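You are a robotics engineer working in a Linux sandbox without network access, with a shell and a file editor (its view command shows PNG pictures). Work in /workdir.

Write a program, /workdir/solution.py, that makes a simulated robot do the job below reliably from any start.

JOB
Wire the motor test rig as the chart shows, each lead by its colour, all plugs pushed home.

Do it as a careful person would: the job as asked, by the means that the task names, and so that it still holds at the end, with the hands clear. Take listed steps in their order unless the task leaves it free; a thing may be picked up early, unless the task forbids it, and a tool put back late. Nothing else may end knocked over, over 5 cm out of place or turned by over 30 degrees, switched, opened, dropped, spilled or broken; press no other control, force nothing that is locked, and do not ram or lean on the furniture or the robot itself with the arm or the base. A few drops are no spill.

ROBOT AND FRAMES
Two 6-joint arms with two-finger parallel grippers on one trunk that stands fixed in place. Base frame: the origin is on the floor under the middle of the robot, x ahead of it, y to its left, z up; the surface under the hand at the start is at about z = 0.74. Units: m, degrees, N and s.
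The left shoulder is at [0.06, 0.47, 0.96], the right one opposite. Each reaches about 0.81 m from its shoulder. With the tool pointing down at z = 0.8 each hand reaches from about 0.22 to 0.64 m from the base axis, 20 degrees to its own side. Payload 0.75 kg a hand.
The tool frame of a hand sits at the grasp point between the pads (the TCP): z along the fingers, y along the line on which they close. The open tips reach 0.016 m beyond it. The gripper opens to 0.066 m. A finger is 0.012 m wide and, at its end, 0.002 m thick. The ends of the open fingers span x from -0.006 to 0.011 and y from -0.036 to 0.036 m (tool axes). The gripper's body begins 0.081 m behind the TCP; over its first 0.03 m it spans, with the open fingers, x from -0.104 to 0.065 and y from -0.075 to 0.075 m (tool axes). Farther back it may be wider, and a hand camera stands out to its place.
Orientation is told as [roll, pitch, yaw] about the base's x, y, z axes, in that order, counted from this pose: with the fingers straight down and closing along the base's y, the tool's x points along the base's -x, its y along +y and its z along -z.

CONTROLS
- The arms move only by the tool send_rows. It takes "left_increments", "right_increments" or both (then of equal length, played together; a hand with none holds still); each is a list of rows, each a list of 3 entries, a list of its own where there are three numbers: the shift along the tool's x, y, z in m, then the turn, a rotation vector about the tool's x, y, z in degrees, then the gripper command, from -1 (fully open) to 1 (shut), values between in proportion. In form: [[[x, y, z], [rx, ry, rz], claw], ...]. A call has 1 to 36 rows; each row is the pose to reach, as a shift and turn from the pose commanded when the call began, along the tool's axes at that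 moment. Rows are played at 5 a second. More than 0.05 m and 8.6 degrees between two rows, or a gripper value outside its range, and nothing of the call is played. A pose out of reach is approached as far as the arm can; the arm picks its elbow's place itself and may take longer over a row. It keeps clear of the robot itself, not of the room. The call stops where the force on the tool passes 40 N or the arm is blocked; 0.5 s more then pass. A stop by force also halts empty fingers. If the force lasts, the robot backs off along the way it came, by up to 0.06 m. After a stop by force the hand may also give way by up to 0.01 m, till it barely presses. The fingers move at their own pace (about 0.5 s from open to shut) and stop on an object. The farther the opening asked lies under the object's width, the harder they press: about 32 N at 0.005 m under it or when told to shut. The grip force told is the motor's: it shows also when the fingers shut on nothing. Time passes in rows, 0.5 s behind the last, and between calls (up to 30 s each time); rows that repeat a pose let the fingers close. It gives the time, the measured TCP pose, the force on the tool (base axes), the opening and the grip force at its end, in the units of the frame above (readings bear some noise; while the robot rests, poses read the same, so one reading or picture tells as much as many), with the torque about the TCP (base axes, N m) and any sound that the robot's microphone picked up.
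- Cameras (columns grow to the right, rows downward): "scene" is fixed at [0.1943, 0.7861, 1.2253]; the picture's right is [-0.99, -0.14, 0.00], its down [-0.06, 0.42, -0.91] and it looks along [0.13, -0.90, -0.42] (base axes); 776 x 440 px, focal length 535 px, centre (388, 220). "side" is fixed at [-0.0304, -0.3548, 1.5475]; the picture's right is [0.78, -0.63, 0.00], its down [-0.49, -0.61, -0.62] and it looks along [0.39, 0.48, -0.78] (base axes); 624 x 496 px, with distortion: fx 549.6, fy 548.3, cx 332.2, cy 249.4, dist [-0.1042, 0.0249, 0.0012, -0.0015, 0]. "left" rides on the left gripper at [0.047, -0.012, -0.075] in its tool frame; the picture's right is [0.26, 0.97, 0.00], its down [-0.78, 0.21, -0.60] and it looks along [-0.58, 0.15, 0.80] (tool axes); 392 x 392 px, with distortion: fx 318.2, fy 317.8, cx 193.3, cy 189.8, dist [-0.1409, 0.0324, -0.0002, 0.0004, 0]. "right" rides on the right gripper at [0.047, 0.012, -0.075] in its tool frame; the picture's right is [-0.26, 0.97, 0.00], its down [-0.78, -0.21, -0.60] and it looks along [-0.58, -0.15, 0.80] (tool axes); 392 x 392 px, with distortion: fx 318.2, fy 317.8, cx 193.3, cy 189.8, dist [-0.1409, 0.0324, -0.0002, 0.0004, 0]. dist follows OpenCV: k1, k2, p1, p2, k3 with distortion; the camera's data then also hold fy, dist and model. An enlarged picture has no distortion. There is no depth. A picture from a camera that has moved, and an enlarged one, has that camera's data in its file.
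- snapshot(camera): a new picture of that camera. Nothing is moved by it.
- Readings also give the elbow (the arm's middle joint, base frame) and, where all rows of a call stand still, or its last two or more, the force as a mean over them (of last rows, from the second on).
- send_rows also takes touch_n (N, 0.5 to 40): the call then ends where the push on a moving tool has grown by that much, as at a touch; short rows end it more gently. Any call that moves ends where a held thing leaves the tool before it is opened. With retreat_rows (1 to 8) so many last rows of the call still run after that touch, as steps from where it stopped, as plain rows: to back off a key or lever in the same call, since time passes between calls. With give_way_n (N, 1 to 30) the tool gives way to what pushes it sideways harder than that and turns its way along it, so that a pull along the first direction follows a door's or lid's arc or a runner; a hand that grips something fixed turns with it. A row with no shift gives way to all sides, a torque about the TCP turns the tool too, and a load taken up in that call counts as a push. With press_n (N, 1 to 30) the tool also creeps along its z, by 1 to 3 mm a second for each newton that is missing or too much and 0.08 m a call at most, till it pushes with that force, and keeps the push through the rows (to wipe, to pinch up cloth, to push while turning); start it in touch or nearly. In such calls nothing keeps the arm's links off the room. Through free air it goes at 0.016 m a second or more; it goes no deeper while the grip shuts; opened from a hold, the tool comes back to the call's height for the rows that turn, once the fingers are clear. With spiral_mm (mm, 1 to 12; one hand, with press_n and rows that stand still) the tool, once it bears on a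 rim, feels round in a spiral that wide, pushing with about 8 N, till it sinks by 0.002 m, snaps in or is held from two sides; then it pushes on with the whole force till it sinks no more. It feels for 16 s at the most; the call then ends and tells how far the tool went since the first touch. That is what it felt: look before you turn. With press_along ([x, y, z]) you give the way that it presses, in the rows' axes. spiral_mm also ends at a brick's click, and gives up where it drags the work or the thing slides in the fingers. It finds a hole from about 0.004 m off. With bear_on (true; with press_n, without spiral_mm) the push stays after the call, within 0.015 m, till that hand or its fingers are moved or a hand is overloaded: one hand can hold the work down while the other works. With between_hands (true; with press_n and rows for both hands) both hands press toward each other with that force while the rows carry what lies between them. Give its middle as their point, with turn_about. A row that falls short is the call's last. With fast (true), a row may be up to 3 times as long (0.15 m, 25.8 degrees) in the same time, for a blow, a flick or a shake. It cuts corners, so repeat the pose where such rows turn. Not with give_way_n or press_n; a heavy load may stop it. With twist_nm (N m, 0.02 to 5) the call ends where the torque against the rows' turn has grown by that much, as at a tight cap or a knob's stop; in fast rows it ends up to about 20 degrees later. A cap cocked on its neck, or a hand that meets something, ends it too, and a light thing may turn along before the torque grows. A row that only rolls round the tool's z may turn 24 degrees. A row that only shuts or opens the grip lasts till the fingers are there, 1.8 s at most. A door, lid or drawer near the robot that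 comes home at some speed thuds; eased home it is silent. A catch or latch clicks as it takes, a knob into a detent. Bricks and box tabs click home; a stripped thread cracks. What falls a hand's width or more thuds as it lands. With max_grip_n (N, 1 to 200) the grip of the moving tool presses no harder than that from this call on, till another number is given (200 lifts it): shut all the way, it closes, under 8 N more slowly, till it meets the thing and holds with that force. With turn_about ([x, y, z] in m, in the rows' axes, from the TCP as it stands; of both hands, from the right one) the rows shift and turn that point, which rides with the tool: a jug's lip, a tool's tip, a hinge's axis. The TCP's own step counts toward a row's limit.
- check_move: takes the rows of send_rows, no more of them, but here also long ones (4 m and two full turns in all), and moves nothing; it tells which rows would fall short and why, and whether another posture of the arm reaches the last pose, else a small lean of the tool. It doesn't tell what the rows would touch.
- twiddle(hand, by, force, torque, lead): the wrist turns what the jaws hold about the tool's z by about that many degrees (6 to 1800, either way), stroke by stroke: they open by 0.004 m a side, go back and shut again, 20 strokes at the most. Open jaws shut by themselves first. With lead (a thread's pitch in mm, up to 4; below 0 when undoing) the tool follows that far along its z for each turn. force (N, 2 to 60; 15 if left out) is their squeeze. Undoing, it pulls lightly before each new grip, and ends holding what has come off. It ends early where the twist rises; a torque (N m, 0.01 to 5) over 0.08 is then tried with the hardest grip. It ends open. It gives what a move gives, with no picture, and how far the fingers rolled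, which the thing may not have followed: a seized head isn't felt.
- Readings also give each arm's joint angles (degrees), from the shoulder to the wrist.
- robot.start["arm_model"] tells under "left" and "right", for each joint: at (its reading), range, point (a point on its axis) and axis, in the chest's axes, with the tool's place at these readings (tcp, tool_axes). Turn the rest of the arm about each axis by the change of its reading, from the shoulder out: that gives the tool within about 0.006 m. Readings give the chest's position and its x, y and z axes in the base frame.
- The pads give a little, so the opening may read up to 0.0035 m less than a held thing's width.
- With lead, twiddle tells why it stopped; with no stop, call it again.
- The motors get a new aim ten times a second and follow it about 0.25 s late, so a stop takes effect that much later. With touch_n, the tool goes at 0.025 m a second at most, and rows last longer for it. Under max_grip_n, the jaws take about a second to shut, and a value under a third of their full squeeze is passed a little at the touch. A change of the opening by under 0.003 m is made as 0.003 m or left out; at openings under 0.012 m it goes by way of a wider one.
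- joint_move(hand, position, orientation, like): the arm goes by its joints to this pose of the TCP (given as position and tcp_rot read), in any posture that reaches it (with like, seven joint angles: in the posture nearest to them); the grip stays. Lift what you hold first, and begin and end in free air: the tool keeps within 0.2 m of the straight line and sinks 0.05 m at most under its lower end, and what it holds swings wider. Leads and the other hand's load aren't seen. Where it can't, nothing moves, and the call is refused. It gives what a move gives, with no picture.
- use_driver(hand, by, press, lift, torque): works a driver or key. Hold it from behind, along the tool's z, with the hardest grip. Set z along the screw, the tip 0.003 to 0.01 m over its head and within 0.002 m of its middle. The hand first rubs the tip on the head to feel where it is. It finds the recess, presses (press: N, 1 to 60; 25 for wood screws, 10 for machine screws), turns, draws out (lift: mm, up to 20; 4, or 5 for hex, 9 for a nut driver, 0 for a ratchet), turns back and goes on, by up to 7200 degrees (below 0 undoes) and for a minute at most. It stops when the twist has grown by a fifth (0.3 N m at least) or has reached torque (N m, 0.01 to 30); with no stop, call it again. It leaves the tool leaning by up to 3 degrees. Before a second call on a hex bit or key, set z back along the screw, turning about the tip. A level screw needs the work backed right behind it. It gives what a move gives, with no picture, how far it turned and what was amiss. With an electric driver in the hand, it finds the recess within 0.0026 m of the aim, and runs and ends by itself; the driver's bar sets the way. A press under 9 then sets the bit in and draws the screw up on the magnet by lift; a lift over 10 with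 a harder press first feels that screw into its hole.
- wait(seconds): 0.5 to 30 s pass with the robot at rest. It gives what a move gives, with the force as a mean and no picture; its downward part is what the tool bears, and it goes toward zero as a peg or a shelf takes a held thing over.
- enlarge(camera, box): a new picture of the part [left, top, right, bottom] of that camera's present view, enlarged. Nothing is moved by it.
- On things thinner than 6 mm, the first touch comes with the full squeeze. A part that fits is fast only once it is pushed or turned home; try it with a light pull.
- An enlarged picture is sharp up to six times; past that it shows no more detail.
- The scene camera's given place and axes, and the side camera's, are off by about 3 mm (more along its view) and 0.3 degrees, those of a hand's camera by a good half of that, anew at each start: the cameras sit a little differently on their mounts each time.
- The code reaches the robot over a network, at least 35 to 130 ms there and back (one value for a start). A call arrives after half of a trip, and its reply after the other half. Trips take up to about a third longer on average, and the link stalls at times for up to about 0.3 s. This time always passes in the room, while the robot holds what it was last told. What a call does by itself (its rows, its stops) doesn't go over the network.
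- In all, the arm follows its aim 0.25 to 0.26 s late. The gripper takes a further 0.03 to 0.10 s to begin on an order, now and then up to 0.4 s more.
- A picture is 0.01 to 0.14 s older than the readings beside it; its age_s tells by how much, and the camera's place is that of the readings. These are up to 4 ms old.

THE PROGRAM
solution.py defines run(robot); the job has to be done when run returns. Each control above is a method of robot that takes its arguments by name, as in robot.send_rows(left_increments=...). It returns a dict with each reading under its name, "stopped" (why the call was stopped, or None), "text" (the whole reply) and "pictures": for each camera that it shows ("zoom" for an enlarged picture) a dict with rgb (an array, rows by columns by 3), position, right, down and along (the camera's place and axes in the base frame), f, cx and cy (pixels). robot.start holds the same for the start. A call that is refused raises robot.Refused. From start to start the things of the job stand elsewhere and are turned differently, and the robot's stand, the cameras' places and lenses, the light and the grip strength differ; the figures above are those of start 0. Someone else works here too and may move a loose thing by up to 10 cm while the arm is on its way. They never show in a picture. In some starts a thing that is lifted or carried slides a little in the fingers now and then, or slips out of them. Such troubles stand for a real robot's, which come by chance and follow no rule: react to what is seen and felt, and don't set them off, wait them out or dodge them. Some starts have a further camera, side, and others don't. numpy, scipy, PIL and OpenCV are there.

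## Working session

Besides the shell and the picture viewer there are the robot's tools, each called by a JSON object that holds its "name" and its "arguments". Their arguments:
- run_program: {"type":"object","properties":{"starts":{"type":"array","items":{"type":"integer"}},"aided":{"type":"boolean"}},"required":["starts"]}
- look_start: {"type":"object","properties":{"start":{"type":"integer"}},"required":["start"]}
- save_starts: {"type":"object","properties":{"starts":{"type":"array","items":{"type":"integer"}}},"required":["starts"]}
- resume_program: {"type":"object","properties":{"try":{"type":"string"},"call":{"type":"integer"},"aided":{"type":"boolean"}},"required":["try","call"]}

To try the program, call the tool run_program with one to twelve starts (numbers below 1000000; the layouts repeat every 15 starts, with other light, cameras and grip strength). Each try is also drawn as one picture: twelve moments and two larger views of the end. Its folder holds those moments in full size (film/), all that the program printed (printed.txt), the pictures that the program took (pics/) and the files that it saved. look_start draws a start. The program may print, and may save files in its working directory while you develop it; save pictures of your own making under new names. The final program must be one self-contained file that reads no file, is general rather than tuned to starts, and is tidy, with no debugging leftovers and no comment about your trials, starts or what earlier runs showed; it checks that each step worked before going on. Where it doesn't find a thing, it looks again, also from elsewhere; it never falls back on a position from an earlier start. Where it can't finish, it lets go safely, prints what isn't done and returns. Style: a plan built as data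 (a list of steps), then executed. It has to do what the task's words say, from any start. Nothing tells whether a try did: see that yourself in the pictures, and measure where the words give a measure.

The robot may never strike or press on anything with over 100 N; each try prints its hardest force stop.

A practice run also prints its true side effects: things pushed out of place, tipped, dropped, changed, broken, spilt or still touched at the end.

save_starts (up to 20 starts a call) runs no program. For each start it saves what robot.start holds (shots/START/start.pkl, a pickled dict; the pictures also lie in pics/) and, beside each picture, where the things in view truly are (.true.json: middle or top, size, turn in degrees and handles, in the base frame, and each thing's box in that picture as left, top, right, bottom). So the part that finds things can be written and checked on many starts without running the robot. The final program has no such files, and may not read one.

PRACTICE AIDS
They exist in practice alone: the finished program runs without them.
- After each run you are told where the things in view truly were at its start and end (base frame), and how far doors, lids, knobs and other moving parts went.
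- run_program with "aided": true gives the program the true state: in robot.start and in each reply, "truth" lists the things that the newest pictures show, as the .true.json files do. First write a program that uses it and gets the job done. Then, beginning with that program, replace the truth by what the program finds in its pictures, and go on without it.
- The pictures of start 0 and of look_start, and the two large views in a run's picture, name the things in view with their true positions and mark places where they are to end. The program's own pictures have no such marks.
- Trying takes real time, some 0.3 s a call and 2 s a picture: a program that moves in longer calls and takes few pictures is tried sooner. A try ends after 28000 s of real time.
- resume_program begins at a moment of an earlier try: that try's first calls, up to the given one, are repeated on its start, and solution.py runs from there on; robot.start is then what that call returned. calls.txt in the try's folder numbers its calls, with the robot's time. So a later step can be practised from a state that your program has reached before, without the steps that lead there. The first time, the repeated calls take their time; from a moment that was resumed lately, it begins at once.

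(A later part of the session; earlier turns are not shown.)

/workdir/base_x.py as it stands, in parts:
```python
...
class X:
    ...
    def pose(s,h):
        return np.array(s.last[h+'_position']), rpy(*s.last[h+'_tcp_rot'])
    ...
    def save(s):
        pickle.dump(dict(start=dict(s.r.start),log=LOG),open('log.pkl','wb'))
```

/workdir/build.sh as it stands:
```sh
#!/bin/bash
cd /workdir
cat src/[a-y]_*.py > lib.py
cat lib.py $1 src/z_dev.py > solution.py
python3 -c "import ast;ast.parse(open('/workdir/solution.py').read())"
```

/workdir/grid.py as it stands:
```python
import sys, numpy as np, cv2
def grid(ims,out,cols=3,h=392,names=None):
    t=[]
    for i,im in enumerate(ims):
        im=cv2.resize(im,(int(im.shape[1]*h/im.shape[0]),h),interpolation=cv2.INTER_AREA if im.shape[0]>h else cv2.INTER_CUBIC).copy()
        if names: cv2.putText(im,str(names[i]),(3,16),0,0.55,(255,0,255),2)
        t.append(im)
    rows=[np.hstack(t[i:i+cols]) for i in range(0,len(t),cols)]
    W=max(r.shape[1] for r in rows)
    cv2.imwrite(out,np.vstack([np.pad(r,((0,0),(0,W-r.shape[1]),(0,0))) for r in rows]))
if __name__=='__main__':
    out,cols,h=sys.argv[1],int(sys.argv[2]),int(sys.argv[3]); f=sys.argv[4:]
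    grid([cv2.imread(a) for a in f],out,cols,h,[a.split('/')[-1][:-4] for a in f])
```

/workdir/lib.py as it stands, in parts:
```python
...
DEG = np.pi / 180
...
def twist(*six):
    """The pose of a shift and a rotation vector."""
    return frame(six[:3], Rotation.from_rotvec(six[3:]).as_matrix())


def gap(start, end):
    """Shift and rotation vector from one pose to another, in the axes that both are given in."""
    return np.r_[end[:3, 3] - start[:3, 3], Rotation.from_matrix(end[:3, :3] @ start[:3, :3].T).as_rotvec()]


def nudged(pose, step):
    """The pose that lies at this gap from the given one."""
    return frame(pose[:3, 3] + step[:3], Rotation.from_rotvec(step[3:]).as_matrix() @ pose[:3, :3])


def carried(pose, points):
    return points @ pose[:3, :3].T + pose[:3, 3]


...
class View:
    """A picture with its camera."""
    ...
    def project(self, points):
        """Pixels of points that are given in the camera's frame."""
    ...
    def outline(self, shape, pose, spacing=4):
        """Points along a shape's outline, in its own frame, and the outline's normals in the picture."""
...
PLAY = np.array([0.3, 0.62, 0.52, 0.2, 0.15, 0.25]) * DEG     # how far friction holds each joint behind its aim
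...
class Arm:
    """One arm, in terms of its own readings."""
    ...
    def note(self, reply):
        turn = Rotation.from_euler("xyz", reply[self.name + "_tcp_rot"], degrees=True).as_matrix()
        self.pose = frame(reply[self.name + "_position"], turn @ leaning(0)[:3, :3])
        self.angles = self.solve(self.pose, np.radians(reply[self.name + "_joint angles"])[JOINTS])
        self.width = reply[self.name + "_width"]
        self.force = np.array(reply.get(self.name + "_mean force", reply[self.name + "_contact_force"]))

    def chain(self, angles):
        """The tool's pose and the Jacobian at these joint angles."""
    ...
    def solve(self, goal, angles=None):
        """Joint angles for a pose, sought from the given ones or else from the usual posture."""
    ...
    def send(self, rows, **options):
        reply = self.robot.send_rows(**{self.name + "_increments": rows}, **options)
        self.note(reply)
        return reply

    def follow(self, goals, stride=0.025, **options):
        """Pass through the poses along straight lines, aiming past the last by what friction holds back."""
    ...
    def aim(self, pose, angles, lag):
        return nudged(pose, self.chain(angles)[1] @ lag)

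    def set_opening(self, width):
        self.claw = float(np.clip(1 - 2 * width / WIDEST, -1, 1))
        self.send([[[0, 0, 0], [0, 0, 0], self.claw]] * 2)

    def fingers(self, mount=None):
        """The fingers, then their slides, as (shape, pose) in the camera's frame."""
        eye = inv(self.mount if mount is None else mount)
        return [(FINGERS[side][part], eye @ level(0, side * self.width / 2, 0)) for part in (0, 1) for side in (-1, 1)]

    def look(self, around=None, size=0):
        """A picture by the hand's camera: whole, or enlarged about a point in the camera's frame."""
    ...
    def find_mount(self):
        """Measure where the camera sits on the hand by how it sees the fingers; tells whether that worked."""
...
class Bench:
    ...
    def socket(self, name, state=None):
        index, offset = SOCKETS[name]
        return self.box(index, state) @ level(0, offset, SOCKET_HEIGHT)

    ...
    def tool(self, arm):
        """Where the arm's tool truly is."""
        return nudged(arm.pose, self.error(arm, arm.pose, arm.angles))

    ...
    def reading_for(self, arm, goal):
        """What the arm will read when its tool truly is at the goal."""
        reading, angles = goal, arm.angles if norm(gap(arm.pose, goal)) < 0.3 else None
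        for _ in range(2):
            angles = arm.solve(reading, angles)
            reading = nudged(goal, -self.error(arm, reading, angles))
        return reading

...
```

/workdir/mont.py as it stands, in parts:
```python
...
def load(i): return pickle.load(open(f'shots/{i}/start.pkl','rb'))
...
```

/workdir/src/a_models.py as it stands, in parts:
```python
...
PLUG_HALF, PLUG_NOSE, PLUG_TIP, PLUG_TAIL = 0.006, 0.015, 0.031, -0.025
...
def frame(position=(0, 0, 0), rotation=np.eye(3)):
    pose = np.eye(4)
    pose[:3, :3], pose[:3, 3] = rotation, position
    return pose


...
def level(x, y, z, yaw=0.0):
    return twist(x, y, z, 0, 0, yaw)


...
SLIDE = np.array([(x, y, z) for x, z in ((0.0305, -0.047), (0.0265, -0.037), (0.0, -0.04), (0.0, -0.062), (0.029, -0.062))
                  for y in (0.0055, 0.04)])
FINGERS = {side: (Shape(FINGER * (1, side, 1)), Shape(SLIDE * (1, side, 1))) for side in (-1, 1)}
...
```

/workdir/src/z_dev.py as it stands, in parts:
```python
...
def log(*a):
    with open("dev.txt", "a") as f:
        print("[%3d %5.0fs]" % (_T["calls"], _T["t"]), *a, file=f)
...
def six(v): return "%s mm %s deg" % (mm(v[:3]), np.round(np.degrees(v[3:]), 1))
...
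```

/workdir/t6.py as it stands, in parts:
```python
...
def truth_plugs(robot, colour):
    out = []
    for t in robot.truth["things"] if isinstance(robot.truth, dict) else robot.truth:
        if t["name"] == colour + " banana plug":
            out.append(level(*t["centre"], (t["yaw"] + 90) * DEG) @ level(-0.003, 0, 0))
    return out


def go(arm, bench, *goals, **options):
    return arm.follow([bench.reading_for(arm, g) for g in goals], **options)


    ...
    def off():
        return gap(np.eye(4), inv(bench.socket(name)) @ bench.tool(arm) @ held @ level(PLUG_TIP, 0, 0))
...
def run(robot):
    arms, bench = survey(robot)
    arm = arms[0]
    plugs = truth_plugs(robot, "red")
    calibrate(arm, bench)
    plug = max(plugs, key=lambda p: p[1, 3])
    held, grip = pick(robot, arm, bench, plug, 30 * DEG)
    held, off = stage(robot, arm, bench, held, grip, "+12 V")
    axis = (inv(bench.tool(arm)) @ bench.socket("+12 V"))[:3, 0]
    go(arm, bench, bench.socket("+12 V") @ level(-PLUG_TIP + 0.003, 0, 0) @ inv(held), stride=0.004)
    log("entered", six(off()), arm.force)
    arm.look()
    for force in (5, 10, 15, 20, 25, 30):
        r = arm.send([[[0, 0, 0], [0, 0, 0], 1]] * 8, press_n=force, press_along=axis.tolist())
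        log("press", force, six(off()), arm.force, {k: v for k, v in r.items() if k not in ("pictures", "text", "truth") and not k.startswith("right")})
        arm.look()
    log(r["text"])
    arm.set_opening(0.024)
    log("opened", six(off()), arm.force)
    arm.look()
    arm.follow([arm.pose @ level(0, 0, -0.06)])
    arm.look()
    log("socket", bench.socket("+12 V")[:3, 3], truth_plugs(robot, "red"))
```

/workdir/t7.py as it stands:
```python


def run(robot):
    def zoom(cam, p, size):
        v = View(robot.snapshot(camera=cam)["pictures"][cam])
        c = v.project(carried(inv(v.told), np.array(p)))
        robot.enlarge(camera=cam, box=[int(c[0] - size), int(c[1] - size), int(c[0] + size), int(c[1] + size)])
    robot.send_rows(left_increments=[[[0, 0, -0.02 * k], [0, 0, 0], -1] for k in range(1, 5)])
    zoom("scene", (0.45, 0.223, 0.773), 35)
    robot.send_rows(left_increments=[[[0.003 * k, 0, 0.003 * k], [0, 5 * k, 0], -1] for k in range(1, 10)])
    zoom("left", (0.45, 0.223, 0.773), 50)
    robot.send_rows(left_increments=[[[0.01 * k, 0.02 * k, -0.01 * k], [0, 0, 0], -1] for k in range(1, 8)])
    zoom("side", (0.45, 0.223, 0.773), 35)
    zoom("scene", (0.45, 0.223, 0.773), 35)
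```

View /workdir/v/a.png

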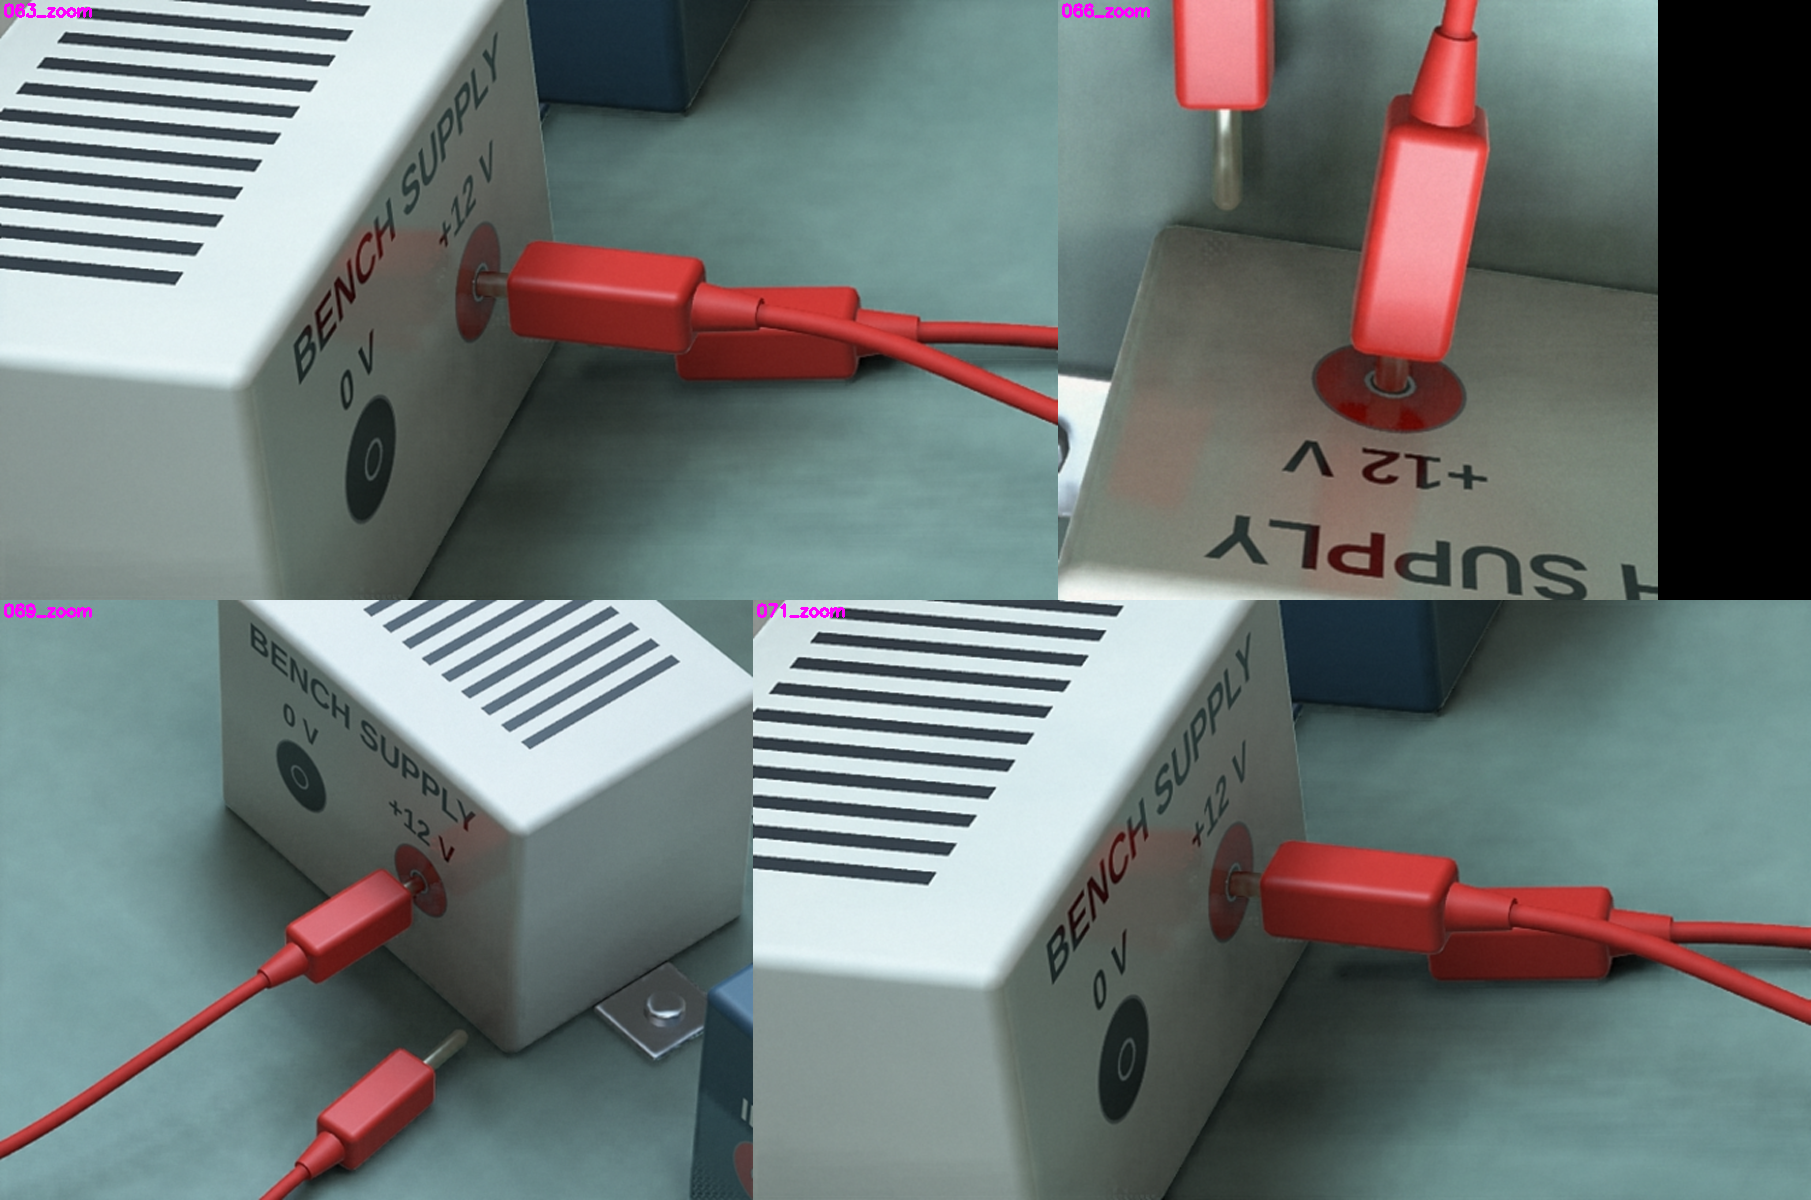

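```bash
cd /workdir && python3 - <<'EOF'
s=open('t6.py').read()
i=s.index('    for force in (5, 10')
s=s[:i]+'''    cmd = np.eye(4); origin = arm.aim(arm.pose, arm.angles, arm.lag); data = []
    R = origin[:3, :3]
    for off6 in ([8,0,0,0,0,0],[16,0,0,0,0,0],[24,0,0,0,0,0],[24,10,0,0,0,0],[24,-10,0,0,0,0],[24,0,10,0,0,0],[24,0,-10,0,0,0],[24,0,0,4,0,0],[24,0,0,-4,0,0],[24,0,0,0,4,0],[24,0,0,0,-4,0],[24,0,0,0,0,4],[24,0,0,0,0,-4],[16,0,0,0,0,0]):
        goal = nudged(origin, np.array(off6) * [.001,.001,.001,DEG,DEG,DEG])
        s = gap(np.eye(4), inv(origin @ cmd) @ goal)
        r = arm.send([[(s[:3]*k).tolist(), np.degrees(s[3:]*k).tolist(), 1] for k in (.33,.66,1,1,1,1)])
        cmd = inv(origin) @ goal
        J = arm.chain(arm.angles)[1]
        w = np.r_[r["left_contact_force"], r["left_ft_torque"]]
        data.append(np.r_[arm.solve(goal, arm.angles) - arm.angles, -J.T @ w])
        log(off6, six(off()), w, np.degrees(data[-1][:6]).round(2), data[-1][6:].round(2))
    np.save("stiff.npy", data)
    arm.look()
'''
open('t7.py','w').write(s)
EOF
./build.sh t7.py
```

```text
(no output)
```

{"name": "run_program", "arguments": {"starts": [0], "aided": true}}

```text
start 0: the program ran to its end; ended at 59 s after 50 calls; force stops 0; side effects: rig red lead a is still touched; picture: runs/009_start0/film.png
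truly, at the start (base frame, m): black test lead middle [0.238, 0.041, 0.743]; black banana plug middle [0.322, 0.092, 0.746], turned -74.0 degrees; black banana plug middle [0.337, 0.042, 0.746], turned -74.0 degrees; red test lead middle [0.239, 0.265, 0.743]; red banana plug middle [0.337, 0.282, 0.746], turned -95.0 degrees; red banana plug middle [0.332, 0.23, 0.746], turned -95.0 degrees; yellow test lead middle [0.268, -0.193, 0.743]; yellow banana plug middle [0.351, -0.138, 0.746], turned -72.0 degrees; yellow banana plug middle [0.367, -0.187, 0.746], turned -72.0 degrees; blue test lead middle [0.29, -0.096, 0.743]; blue banana plug middle [0.36, -0.026, 0.746], turned -61.0 degrees; blue banana plug middle [0.386, -0.072, 0.746], turned -61.0 degrees; wiring chart middle [0.668, 0.005, 0.873], turned -90.0 degrees; blue resistor block middle [0.362, -0.448, 0.765], turned -90.0 degrees; transistor block middle [0.432, -0.448, 0.766], turned -90.0 degrees
truly, at the end (base frame, m): black test lead middle [0.238, 0.041, 0.743]; black banana plug middle [0.322, 0.092, 0.746], turned -74.0 degrees; black banana plug middle [0.337, 0.042, 0.746], turned -74.0 degrees; red test lead middle [0.341, 0.207, 0.743]; red banana plug middle [0.439, 0.223, 0.764], turned -90.0 degrees; red banana plug middle [0.425, 0.211, 0.746], turned -68.0 degrees; yellow test lead middle [0.268, -0.193, 0.743]; yellow banana plug middle [0.351, -0.138, 0.746], turned -72.0 degrees; yellow banana plug middle [0.367, -0.187, 0.746], turned -72.0 degrees; blue test lead middle [0.29, -0.096, 0.743]; blue banana plug middle [0.36, -0.026, 0.746], turned -61.0 degrees; blue banana plug middle [0.386, -0.072, 0.746], turned -61.0 degrees; blue resistor block middle [0.362, -0.448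, 0.765], turned -90.0 degrees; capacitor block middle [0.362, -0.5, 0.766], turned -90.0 degrees; transistor block middle [0.432, -0.448, 0.766], turned -90.0 degrees; lamp block middle [0.362, -0.552, 0.768], turned -90.0 degrees
```

```bash
cd /workdir/runs/009_start0 && tail -18 dev.txt | cut -c1-250; python3 -c "
import numpy as np
d=np.load('stiff.npy')
for j in range(6):
    p=np.polyfit(d[:,j],d[:,6+j],1); print(j,p,np.std(np.polyval(p,d[:,j])-d[:,6+j]),np.ptp(d[:,6+j]))
"
```

```text
[ 33    32s] held [-2.9  0.5 -0.9] mm [-0.5 -1.9 -1.3] deg
[ 33    32s]    fit 033_026_box 1.00 of 20 
[ 33    32s] zoom off [-2.9  0.3 -1.4] mm [ 0.1 -0.2  0.1] deg force [-1.9  0.6  0.3]
[ 34    34s] entered [ 2.9 -0.7 -1.9] mm [ 0.1  0.1 -0.1] deg [-4.1  1.7  5.5]
[ 36    35s] [8, 0, 0, 0, 0, 0] [ 3.2 -1.4 -3.8] mm [0.4 0.8 0.1] deg [-15.1    7.3   10.1    0.09  -0.12   0.19] [-1.07  0.54 -0.95 -0.84 -0.59 -0.08] [-1.01  1.69 -4.05 -0.76 -1.75 -0.13]
[ 37    37s] [16, 0, 0, 0, 0, 0] [ 3.9 -1.6 -8.9] mm [ 0.8  1.6 -0.1] deg [-18.1    7.8    8.5    0.07  -0.09   0.25] [-1.67  0.32 -1.61 -0.9  -0.67 -0.49] [-1.53  0.45 -5.57 -1.12 -1.97 -0.19]
[ 38    39s] [24, 0, 0, 0, 0, 0] [  9.3  -0.7 -12.7] mm [ 1.   2.1 -0.1] deg [-19.8    7.4    5.4   -0.01  -0.06   0.18] [-1.66  0.06 -1.87 -1.12 -0.55 -0.33] [-2.12 -1.12 -6.75 -1.35 -1.95 -0.17]
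[ 39    41s] [24, 10, 0, 0, 0, 0] [ 10.   -0.9 -13.6] mm [ 0.7  1.9 -1. ] deg [-15.7    1.1    5.2    0.06   0.06   0.21] [-2.53 -0.71 -0.74 -1.29 -0.57 -0.21] [-3.39 -0.04 -3.94 -1.12 -0.64 -0.16]
[ 40    42s] [24, -10, 0, 0, 0, 0] [ 10.1  -0.3 -13.9] mm [1.6 2.6 0.8] deg [-21.7   11.7    8.7    0.01  -0.04   0.2 ] [-0.7   0.31 -2.47 -1.35 -0.88  0.06] [-0.98 -0.47 -7.73 -1.38 -2.97 -0.18]
[ 41    44s] [24, 0, 10, 0, 0, 0] [  9.8  -0.4 -13.8] mm [ 1.8  3.  -0. ] deg [-11.6    2.2   -3.9    0.08   0.14   0.2 ] [-1.62 -1.84 -0.78 -1.33 -0.97 -0.08] [-1.94 -3.75 -5.28 -1.23 -1.03 -0.14]
[ 42    46s] [24, 0, -10, 0, 0, 0] [ 11.1  -0.4 -14.3] mm [1.2 1.8 0.7] deg [-30.6   11.4   22.2    0.14   0.33   0.4 ] [-1.84  0.92 -1.33 -2.61 -2.14  0.67] [-3.16  4.03 -7.4  -1.79 -3.15 -0.29]
[ 43    48s] [24, 0, 0, 4, 0, 0] [ 10.2   0.7 -14.1] mm [4.7 2.6 0.3] deg [-16.8    5.3    2.7   -0.08   0.29   0.15] [-1.36 -0.29 -1.36 -2.12 -0.58  0.29] [-2.16 -1.87 -6.02 -1.59 -1.6  -0.15]
[ 44    50s] [24, 0, 0, -4, 0, 0] [ 11.   -0.9 -14.3] mm [-1.8  2.2  0.1] deg [-20.3    7.6   11.6    0.16   0.1    0.27] [-1.86 -0.51 -1.01 -1.57 -2.    0.47] [-2.07  1.29 -5.73 -1.08 -2.04 -0.17]
[ 45    51s] [24, 0, 0, 0, 4, 0] [  9.7  -0.5 -15.4] mm [ 0.9  6.6 -0.1] deg [-16.3    3.9    1.7   -0.01  -0.01   0.1 ] [-1.19 -0.13 -1.36 -1.56 -0.83  0.5 ] [-2.59 -1.94 -5.71 -1.21 -1.79 -0.1 ]
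[ 46    53s] [24, 0, 0, 0, -4, 0] [ 11.9  -0.5 -12.4] mm [ 1.3 -2.1  0.5] deg [-23.     6.7   10.6    0.05   0.38   0.32] [-1.93 -0.63 -1.21 -1.89 -1.13 -0.26] [-3.08  0.48 -6.53 -1.7  -1.27 -0.24]
[ 47    55s] [24, 0, 0, 0, 0, 4] [ 10.6   0.1 -13. ] mm [0.9 2.1 3.6] deg [-15.4    4.     0.2   -0.04   0.04   0.03] [-1.57 -0.21 -1.47 -1.32 -0.34  0.16] [-2.43 -2.48 -5.72 -1.28 -1.18 -0.04]
[ 48    57s] [24, 0, 0, 0, 0, -4] [ 12.1  -1.6 -14.8] mm [ 1.3  2.3 -3.2] deg [-21.2    7.2   10.1    0.14   0.07   0.38] [-1.58 -0.6  -1.03 -1.34 -1.49 -0.56] [-2.32  0.58 -6.22 -1.35 -2.12 -0.28]
[ 49    58s] [16, 0, 0, 0, 0, 0] [ 11.6  -0.1 -13.9] mm [ 0.7  1.8 -0.6] deg [-4.6  -0.3  -8.7  -0.04  0.36 -0.02] [-0.51 -0.85 -0.59 -1.29  0.21  1.22] [-1.3  -4.74 -3.74 -0.82 -0.1   0.  ]
0 [65.74802497 -0.42107788] 0.4571199504970865 2.4078800000532254
1 [1.25125980e+02 2.15602407e-03] 1.671171505805336 8.77109970807696
2 [107.10119563  -3.36936338] 0.7444813548494519 3.981464859393852
3 [28.11569004 -0.55018338] 0.17522140864553518 1.0310539327358317
4 [49.98109194 -0.90275726] 0.584864950021378 3.046026828514199
5 [ 4.72445568 -0.16704128] 0.06658379617295984 0.28801169808697524
```

```bash
cd /workdir/runs/009_start0 && grep -v "fit 0[01]" dev.txt | head -32 | cut -c1-200; python3 ../../grid.py ../../v/a.png 4 450 fits/033_025_plug.jpg fits/033_026_box.jpg $(ls pics/*left.png | tail -1) film/$(ls film | tail -1); python3 -c "
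import pickle
d=pickle.load(open('log.pkl','rb'))
for t in d['log'][-1][2]['truth']:
    if 'red' in t['name']: print(t)
"
```

```text
[ 17    20s] plug moved by [-3.1 -2.8 -2.5] mm [ 0.7 -0.9 -0.6] deg z 4.6 sd [1.1 0.1 1. ] mm [1.4 0.7 0.3] deg
[ 18    22s]   off [ 1.1 -2.9  1. ] mm [-0.1  0.  -0.1] deg force [-1.7  0.5  1. ]
[ 20    22s]    fit 020_016_plug 0.94 of 135 [78 14 35]/[85 14 36]
[ 20    22s] plug moved by [1.2 0.6 0.3] mm [-0.6 -1.   0.1] deg z 4.7 sd [0.8 0.2 0.7] mm [1.1 0.6 0.3] deg
[ 21    24s]   off [ 2.  -3.6  0.7] mm [-0.5 -0.1  0. ] deg force [0.  1.8 1.2]
[ 22    25s] width 0.011 force [-0.62  0.11  1.39]
[ 24    26s]    fit 024_017_plug 0.88 of 80 [41  0 29]/[45  0 35]
[ 24    26s] held [-3.6  0.4 -0.7] mm [-0.3 -1.3 -1.4] deg sd [0.8 0.2 0.6] mm [1.2 0.9 0.6] deg expected [-4.3  4.7 -1.7] mm [ 0.9  0.8 -0.1] deg
[ 26    29s]    fit 026_018_box 0.00 of 0 
[ 26    29s] whole off [-30.1   0.7  -2.7] mm [0.2 0.3 0.1] deg
[ 27    29s]    fit 027_019_plug 0.83 of 87 [41  0 31]/[46  0 41]
[ 27    29s] held [-3.3  0.4 -0.7] mm [-0.4 -1.6 -1.3] deg
[ 27    29s]    fit 027_020_box 0.00 of 0 
[ 27    29s] zoom off [-29.9   0.8  -2.6] mm [0.1 0.  0.2] deg force [-2.1  1.2 -0.1]
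[ 29    30s]    fit 029_021_box 0.00 of 0 
[ 29    30s] whole off [-12.6  -0.2  -1.5] mm [0.2 0.5 0.1] deg
[ 30    30s]    fit 030_022_plug 0.86 of 87 [39  0 36]/[46  0 41]
[ 30    30s] held [-3.2  0.4 -0.8] mm [-0.4 -1.7 -1.3] deg
[ 30    30s]    fit 030_023_box 0.00 of 0 
[ 30    30s] zoom off [-12.4  -0.1  -1.6] mm [0.2 0.3 0.1] deg force [-1.7  1.2  0.4]
[ 32    32s]    fit 032_024_box 0.00 of 0 
[ 32    32s] whole off [-3.4 -0.3 -1.6] mm [0.1 0.  0.1] deg
[ 33    32s]    fit 033_025_plug 0.86 of 87 [40  0 35]/[46  0 41]
[ 33    32s] held [-2.9  0.5 -0.9] mm [-0.5 -1.9 -1.3] deg
[ 33    32s]    fit 033_026_box 1.00 of 20 
[ 33    32s] zoom off [-2.9  0.3 -1.4] mm [ 0.1 -0.2  0.1] deg force [-1.9  0.6  0.3]
[ 34    34s] entered [ 2.9 -0.7 -1.9] mm [ 0.1  0.1 -0.1] deg [-4.1  1.7  5.5]
[ 36    35s] [8, 0, 0, 0, 0, 0] [ 3.2 -1.4 -3.8] mm [0.4 0.8 0.1] deg [-15.1    7.3   10.1    0.09  -0.12   0.19] [-1.07  0.54 -0.95 -0.84 -0.59 -0.08] [-1.01  1.69 -4.05 -0.76 -1.75 -0.13]
[ 37    37s] [16, 0, 0, 0, 0, 0] [ 3.9 -1.6 -8.9] mm [ 0.8  1.6 -0.1] deg [-18.1    7.8    8.5    0.07  -0.09   0.25] [-1.67  0.32 -1.61 -0.9  -0.67 -0.49] [-1.53  0.45 -5.57 -1.12 -1.97 -0.19]
[ 38    39s] [24, 0, 0, 0, 0, 0] [  9.3  -0.7 -12.7] mm [ 1.   2.1 -0.1] deg [-19.8    7.4    5.4   -0.01  -0.06   0.18] [-1.66  0.06 -1.87 -1.12 -0.55 -0.33] [-2.12 -1.12 -6.75 -1.35 -1.95 -0.17]
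[ 39    41s] [24, 10, 0, 0, 0, 0] [ 10.   -0.9 -13.6] mm [ 0.7  1.9 -1. ] deg [-15.7    1.1    5.2    0.06   0.06   0.21] [-2.53 -0.71 -0.74 -1.29 -0.57 -0.21] [-3.39 -0.04 -3.94 -1.12 -0.64 -0.16]
[ 40    42s] [24, -10, 0, 0, 0, 0] [ 10.1  -0.3 -13.9] mm [1.6 2.6 0.8] deg [-21.7   11.7    8.7    0.01  -0.04   0.2 ] [-0.7   0.31 -2.47 -1.35 -0.88  0.06] [-0.98 -0.47 -7.73 -1.38 -2.97 -0.18]
{'name': 'red test lead', 'centre': [0.341, 0.207, 0.743], 'corners': [[0.287, 0.186, 0.742], [0.401, 0.202, 0.746], [0.415, 0.223, 0.754], [0.289, 0.223, 0.742]], 'top_z': 0.754}
{'name': 'red banana plug', 'centre': [0.439, 0.223, 0.764], 'size': [0.012, 0.012, 0.056], 'yaw': -90.0, 'tilt': 112, 'foot_top_z': [0.748, 0.78]}
{'name': 'red banana plug', 'centre': [0.425, 0.211, 0.746], 'size': [0.012, 0.012, 0.056], 'yaw': -68.0, 'tilt': 90, 'foot_top_z': [0.74, 0.753]}
```

View /workdir/v/a.png

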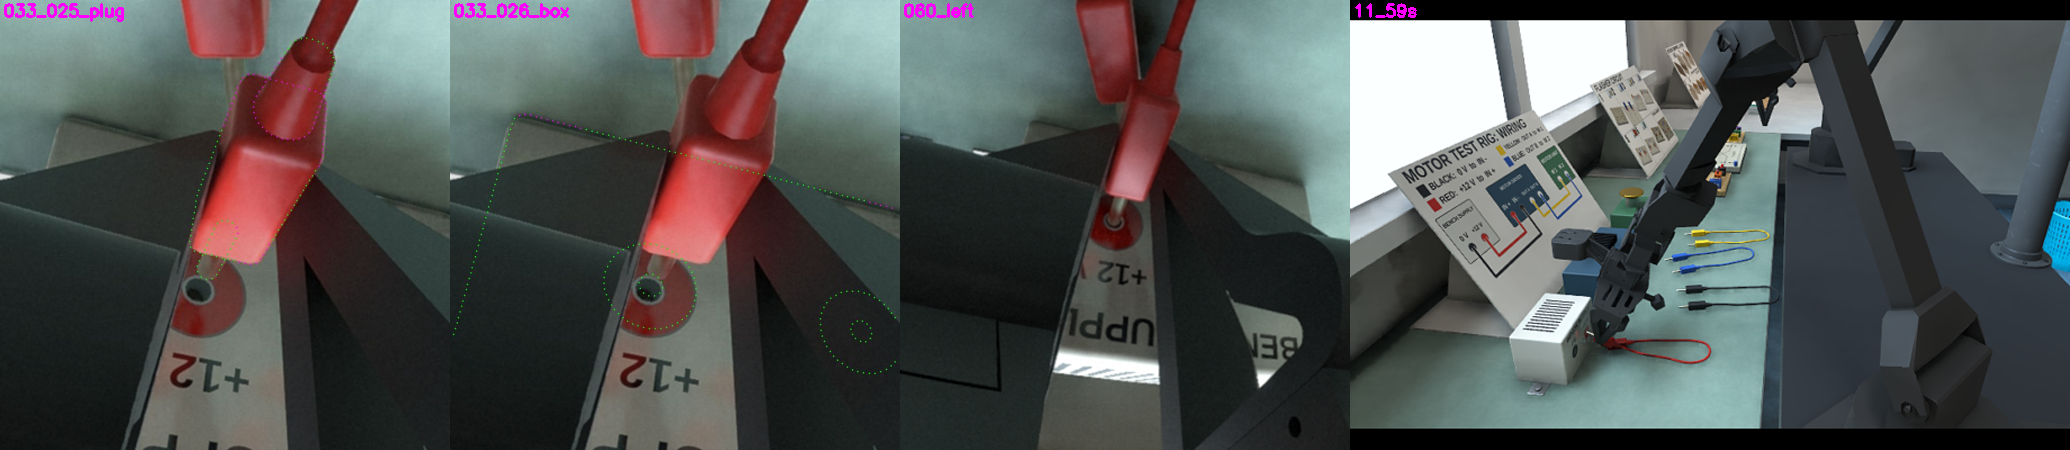

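```bash
cd /workdir && cat > an1.py <<'EOF'
from lib import *
import pickle,sys
np.set_printoptions(precision=2,suppress=True,linewidth=170)
d=pickle.load(open(sys.argv[1]+'/log.pkl','rb'))
class R: start=d['start']
for hyp in ('cmd','measaxes','meas'):
    arm=Arm(R,'left'); cmd=arm.pose.copy(); D=[]
    for i,(n,k,o) in enumerate(d['log']):
        if n=='send_rows' and 'left_increments' in k:
            r=k['left_increments'][-1]; st=twist(*r[0],*np.radians(r[1]))
            if hyp=='cmd' or i<34: cmd=cmd@st
            elif hyp=='meas': cmd=arm.pose@st
            else: cmd=nudged(cmd,gap(arm.pose,arm.pose@st))
            arm.note(o); J=arm.chain(arm.angles)[1]
            w=np.r_[o['left_contact_force'],o['left_ft_torque']]
            D.append(np.r_[i,np.degrees(arm.solve(cmd,arm.angles)-arm.angles),-J.T@w, gap(arm.pose,cmd)[:3]*1e3,w[:3]])
    D=np.array(D)
    if hyp=='cmd': print(D)
    E=D[D[:,0]>=34]
    for j in range(6):
        p=np.polyfit(E[:,1+j],E[:,7+j],1); print(hyp,j,p*[57.3,1],np.std(np.polyval(p,E[:,1+j])-E[:,7+j]).round(2))
EOF
python3 an1.py runs/009_start0
```

```text
[[  0.     0.3   -0.22   0.41  -0.33   0.08   0.5   -0.12   0.04   0.52  -0.11   0.24  -0.01  -1.95   1.13  -1.42   1.    -1.2    0.6 ]
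 [  6.     0.24   0.68  -0.48  -0.14   0.04   0.34   0.35  -0.13  -0.86  -0.07  -0.51  -0.02   0.65  -2.61  -1.71  -1.1    2.1    0.4 ]
 [  8.    -0.35   0.65  -0.29  -0.26  -0.54   0.36  -0.09   0.19  -0.43  -0.08  -0.17   0.01   1.77  -0.27  -3.28  -1.5    0.9    1.2 ]
 [ 10.     0.43  -0.61  -0.32   0.17   0.01  -0.07   0.24  -0.95  -0.75  -0.16  -0.08  -0.05  -1.57  -4.71   5.89   0.2    0.6   -2.3 ]
 [ 12.     0.31   0.34  -0.39   0.52  -0.1   -0.1   -0.39   0.67  -0.28  -0.11  -0.23   0.03  -2.52  -3.11  -1.77  -2.     1.6    2.1 ]
 [ 14.     0.1    0.58   0.45   0.19  -0.03   0.18   0.02   0.22   0.26   0.04  -0.04  -0.    -3.55   3.62  -4.6    0.3   -0.2    0.6 ]
 [ 17.    -0.17   0.66   0.14  -1.72   0.13   2.13  -0.22   0.06  -0.48  -0.04   0.09   0.01  -0.25   1.8   -3.16  -1.7    0.5    1.  ]
 [ 20.    -0.19   0.57   0.08  -1.33   0.44   1.6    0.47   0.08  -0.46  -0.09  -0.22   0.     0.55   2.06  -2.4    0.     1.8    1.2 ]
 [ 21.    -0.23   0.56   0.09   0.18   0.01  -0.1   -0.04   0.18   0.02  -0.     0.03  -0.01  -1.05   3.26  -3.4   -0.2    0.     0.8 ]
 [ 22.    -0.04  -0.52  -0.12   1.39   0.13  -1.46  -0.22  -0.4   -0.04   0.01   0.2    0.01   1.18  -0.23   2.91   0.    -0.8   -1.6 ]
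 [ 24.    -0.19   0.35  -0.28   0.13  -0.    -0.14  -0.12  -0.45  -1.01  -0.2   -0.18  -0.02   1.35   0.4   -1.45  -2.1    1.2   -0.1 ]
 [ 27.    -0.28   0.52  -0.08  -0.73  -0.27   0.58  -0.    -0.21  -0.78  -0.11  -0.26   0.01   1.41   1.46  -3.07  -1.7    1.2    0.4 ]
 [ 30.    -0.29   0.4   -0.16  -0.23  -0.33  -0.12  -0.27  -0.18  -0.67  -0.08  -0.17   0.03   1.54   0.67  -2.18  -1.9    0.6    0.3 ]
 [ 33.    -0.34   0.43  -0.3   -0.06  -0.17  -0.29  -0.35   1.78  -0.26  -0.07  -0.41  -0.05   2.19   0.98  -1.96  -4.1    1.7    5.5 ]
 [ 35.    -1.1    0.68  -0.86  -1.08  -0.77  -0.14  -1.01   1.69  -4.05  -0.76  -1.75  -0.13   9.49   1.74  -0.67 -15.1    7.3   10.1 ]
 [ 36.    -1.7    0.46  -1.53  -1.12  -0.85  -0.56  -1.53   0.45  -5.57  -1.12  -1.97  -0.19  16.39   1.9    4.02 -18.1    7.8    8.5 ]
 [ 37.    -1.68   0.21  -1.8   -1.33  -0.72  -0.42  -2.12  -1.12  -6.75  -1.35  -1.95  -0.17  18.69   0.86   7.41 -19.8    7.4    5.4 ]
 [ 38.    -2.56  -0.56  -0.68  -1.5   -0.73  -0.29  -3.39  -0.04  -3.94  -1.12  -0.64  -0.16  18.34  10.46   8.54 -15.7    1.1    5.2 ]
 [ 39.    -0.72   0.45  -2.38  -1.55  -1.05  -0.02  -0.98  -0.47  -7.73  -1.38  -2.97  -0.18  17.44  -8.94   8.29 -21.7   11.7    8.7 ]
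 [ 40.    -1.64  -1.69  -0.7   -1.51  -1.14  -0.19  -1.94  -3.75  -5.28  -1.23  -1.03  -0.14  17.6    0.74  17.91 -11.6    2.2   -3.9 ]
 [ 41.    -1.87   1.07  -1.26  -2.84  -2.3    0.61  -3.16   4.03  -7.4   -1.79  -3.15  -0.29  16.98   1.19  -0.79 -30.6   11.4   22.2 ]
 [ 42.    -1.38  -0.15  -1.28  -2.33  -0.75   0.23  -2.16  -1.87  -6.02  -1.59  -1.6   -0.15  17.09   0.66   8.61 -16.8    5.3    2.7 ]
 [ 43.    -1.9   -0.35  -0.95  -1.76  -2.17   0.36  -2.07   1.29  -5.73  -1.08  -2.04  -0.17  17.29   0.36   8.91 -20.3    7.6   11.6 ]
 [ 44.    -1.2    0.01  -1.29  -1.68  -0.98   0.34  -2.59  -1.94  -5.71  -1.21  -1.79  -0.1   15.79  -0.14   7.11 -16.3    3.9    1.7 ]
 [ 45.    -1.96  -0.49  -1.13  -2.21  -1.3   -0.23  -3.08   0.48  -6.53  -1.7   -1.27  -0.24  18.19   1.66  10.21 -23.     6.7   10.6 ]
 [ 46.    -1.59  -0.06  -1.39  -1.53  -0.52   0.08  -2.43  -2.48  -5.72  -1.28  -1.18  -0.04  16.99   2.36   7.81 -15.4    4.     0.2 ]
 [ 47.    -1.6   -0.45  -0.96  -1.54  -1.66  -0.66  -2.32   0.58  -6.22  -1.35  -2.12  -0.28  15.99  -0.14   9.31 -21.2    7.2   10.1 ]
 [ 48.    -0.54  -0.7   -0.51  -1.52   0.04   1.15  -1.3   -4.74  -3.74  -0.82  -0.1    0.     8.69   0.     8.82  -4.6   -0.3   -8.7 ]]
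cmd 0 [65.29 -0.4 ] 0.46
cmd 1 [125.71  -0.32] 1.67
cmd 2 [108.18  -3.49] 0.74
cmd 3 [27.9  -0.45] 0.17
cmd 4 [50.26 -0.75] 0.58
cmd 5 [ 4.62 -0.16] 0.07
measaxes 0 [61.75 -0.54] 0.48
measaxes 1 [124.37  -0.24] 1.68
measaxes 2 [94.81 -3.93] 0.84
measaxes 3 [23.62 -0.53] 0.19
measaxes 4 [50.43 -0.75] 0.56
measaxes 5 [ 3.41 -0.17] 0.07
meas 0 [21.03 -2.14] 0.68
meas 1 [66.68 -0.48] 1.82
meas 2 [43.25 -5.72] 0.99
meas 3 [-2.07 -1.28] 0.28
meas 4 [27.39 -1.68] 0.64
meas 5 [ 3.84 -0.17] 0.06
```

```bash
cd /workdir && cat > an2.py <<'EOF'
from lib import *
import pickle,sys
np.set_printoptions(precision=2,suppress=True,linewidth=170)
d=pickle.load(open(sys.argv[1]+'/log.pkl','rb'))
class R: start=d['start']
arm=Arm(R,'left'); cmd=arm.pose.copy(); D=[]
for i,(n,k,o) in enumerate(d['log']):
    if n=='send_rows' and 'left_increments' in k:
        r=k['left_increments'][-1]; st=twist(*r[0],*np.radians(r[1])); cmd=cmd@st
        q0=arm.angles; arm.note(o); J=arm.chain(arm.angles)[1]
        w=np.r_[o['left_mean force'],o['left_ft_torque']]
        D.append(np.r_[i,np.degrees(arm.solve(cmd,arm.angles)-arm.angles),-J.T@w,np.degrees(arm.angles-q0)])
D=np.array(D); E=D[D[:,0]>=27]
for j in range(6):
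    A=np.c_[E[:,7+j],np.tanh(E[:,13+j]/0.1),np.ones(len(E))]
    p=np.linalg.lstsq(A,E[:,1+j],rcond=None)[0]
    print(j,'K %.0f'%(57.3/p[0]),p[1:],np.std(A@p-E[:,1+j]).round(2))
# finger overlay
import json
im=cv2.imread(sys.argv[1]+'/pics/060_left.png'); js=json.load(open(sys.argv[1]+'/pics/060_left.json')); print(js)
EOF
python3 an2.py runs/009_start0; grep -n "fing" runs/009_start0/dev.txt | head -3
```

```text
1:[  2     3s]    fit 002_001_fing 0.98 of 189 
2:[  2     3s]    fit 002_002_fing 0.98 of 189 
3:[  2     3s]    fit 002_003_fing 0.99 of 189 Traceback (most recent call last):
  File "/workdir/an2.py", line 11, in <module>
    w=np.r_[o['left_mean force'],o['left_ft_torque']]
            ~^^^^^^^^^^^^^^^^^^^
KeyError: 'left_mean force'
```

```bash
cd /workdir && sed -i "s/o\['left_mean force'\]/o.get('left_mean force',o['left_contact_force'])/" an2.py && python3 an2.py runs/009_start0
cat > an3.py <<'EOF'
from lib import *
import pickle,json,sys
np.set_printoptions(precision=4,suppress=True,linewidth=170)
def pic(path):
    js=json.load(open(path+'.json')); js['rgb']=cv2.imread(path+'.png')[...,::-1].copy()
    return js
run='runs/009_start0'
d=pickle.load(open(run+'/log.pkl','rb'))
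class R:
    start=d['start']
    @staticmethod
    def snapshot(camera): return {'pictures':{camera:pic(run+'/pics/000_left')}}
arm=Arm(R,'left'); print(arm.find_mount(), (arm.mount-arm.told_mount)[:3,3], arm.mount[:3,3])
arm.width=0.011
v=View(pic(run+'/pics/060_left'))
im=cv2.resize((255*(v.rgb[...,::-1]/255.)**0.5).astype(np.uint8),None,fx=3,fy=3,interpolation=cv2.INTER_CUBIC)
for (s,p),c in zip(arm.fingers(),[(0,255,0),(0,255,255),(255,0,255),(255,255,0)]):
    pts,_=v.outline(s,p,3)
    for u in v.project(carried(p,pts)): cv2.circle(im,tuple(np.round(u*3+1).astype(int)),1,c,-1)
cv2.imwrite('v/a.png',im)
EOF
python3 an3.py
```

```text
0 K 83 [0.27 0.06] 0.15
1 K 300 [ 0.56 -0.24] 0.27
2 K 229 [0.26 0.28] 0.19
3 K 55 [ 0.14 -0.37] 0.26
4 K 107 [ 0.35 -0.2 ] 0.27
5 K 21 [0.29 0.5 ] 0.34
{'position': [0.3577, 0.203, 0.8214], 'right': [-0.2246, 0.9688, -0.1047], 'down': [0.4232, 0.1938, 0.8851], 'along': [0.8777, 0.1545, -0.4535], 'f': 318.2, 'cx': 193.3, 'cy': 189.8, 'fy': 317.8, 'dist': [-0.1409, 0.0324, -0.0002, 0.0004, 0], 'model': 'radial', 'age_s': 0.099}
True [-0.0027 -0.0023 -0.0016] [ 0.045  -0.0146 -0.0769]
```

View /workdir/v/a.png

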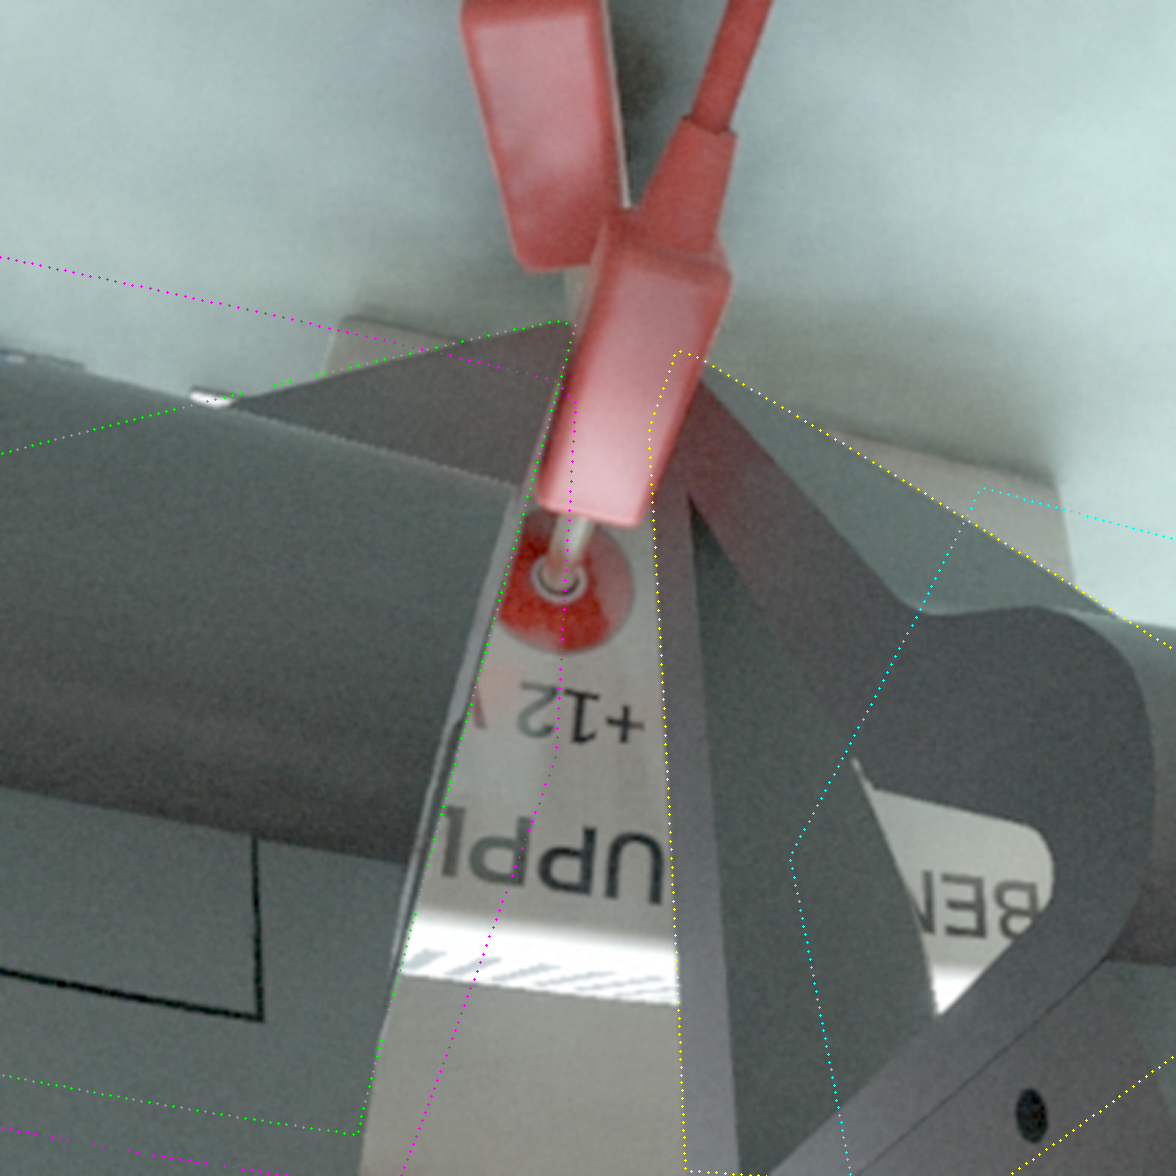

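```bash
cd /workdir && python3 - <<'EOF'
s=open('src/a_models.py').read()
s=s.replace("for y in (0.0055, 0.04)])","for y in (0.0095, 0.04)])")
open('src/a_models.py','w').write(s)
s=open('t6.py').read()
i=s.index('    axis = (inv(bench.tool')
s=s[:i]+'''    K = np.array([83, 290, 228, 55, 105, 21.])
    axis = (arm.pose @ inv(bench.tool(arm)) @ bench.socket("+12 V"))[:3, 0]
    go(arm, bench, bench.socket("+12 V") @ level(-PLUG_TIP + 0.002, 0, 0) @ inv(held), stride=0.004)
    log("entered", six(off()), arm.force)
    cmd = arm.aim(arm.pose, arm.angles, arm.lag)
    start = bench.reading_for(arm, bench.socket("+12 V") @ level(-PLUG_TIP, 0, 0) @ inv(held))
    for force in (0, 2, 4, 6, 8, 10, 13, 16, 19, 22, 25, 28, 31, 10, 0):
        depth = gap(start, arm.pose)[:3] @ axis
        goal = frame(axis * (depth + 0.001)) @ start
        q = arm.solve(goal, arm.angles)
        J = arm.chain(q)[1]
        tip = (goal @ held @ level(PLUG_TIP, 0, 0))[:3, 3] - goal[:3, 3]
        dq = J.T @ np.r_[axis * force, np.cross(tip, axis * force)] / K
        way = np.linalg.solve(J, np.r_[axis * 0.004, 0, 0, 0])
        new = arm.chain(q + dq + 0.8 * PLAY * np.tanh(way / (0.1 * DEG)))[0]
        s = gap(np.eye(4), inv(cmd) @ new)
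        r = arm.send([[(s[:3]*k).tolist(), np.degrees(s[3:]*k).tolist(), 1] for k in (.33,.66,1,1,1)])
        cmd = arm.pose if r["stopped"] else new
        log("push", force, six(off()), r["left_contact_force"], r["left_ft_torque"], "cmd", six(gap(arm.pose, cmd)))
        arm.look((inv(arm.mount) @ held @ level(0.015, 0, 0))[:3, 3], 130)
    arm.set_opening(0.024)
    log("opened", six(off()), arm.force)
    arm.follow([arm.pose @ level(0, 0, -0.06)])
    arm.look()
    log("socket", bench.socket("+12 V")[:3, 3], [p[:3, 3] for p in truth_plugs(robot, "red")])
'''
open('t7.py','w').write(s)
EOF
./build.sh t7.py
```

```text
(no output)
```

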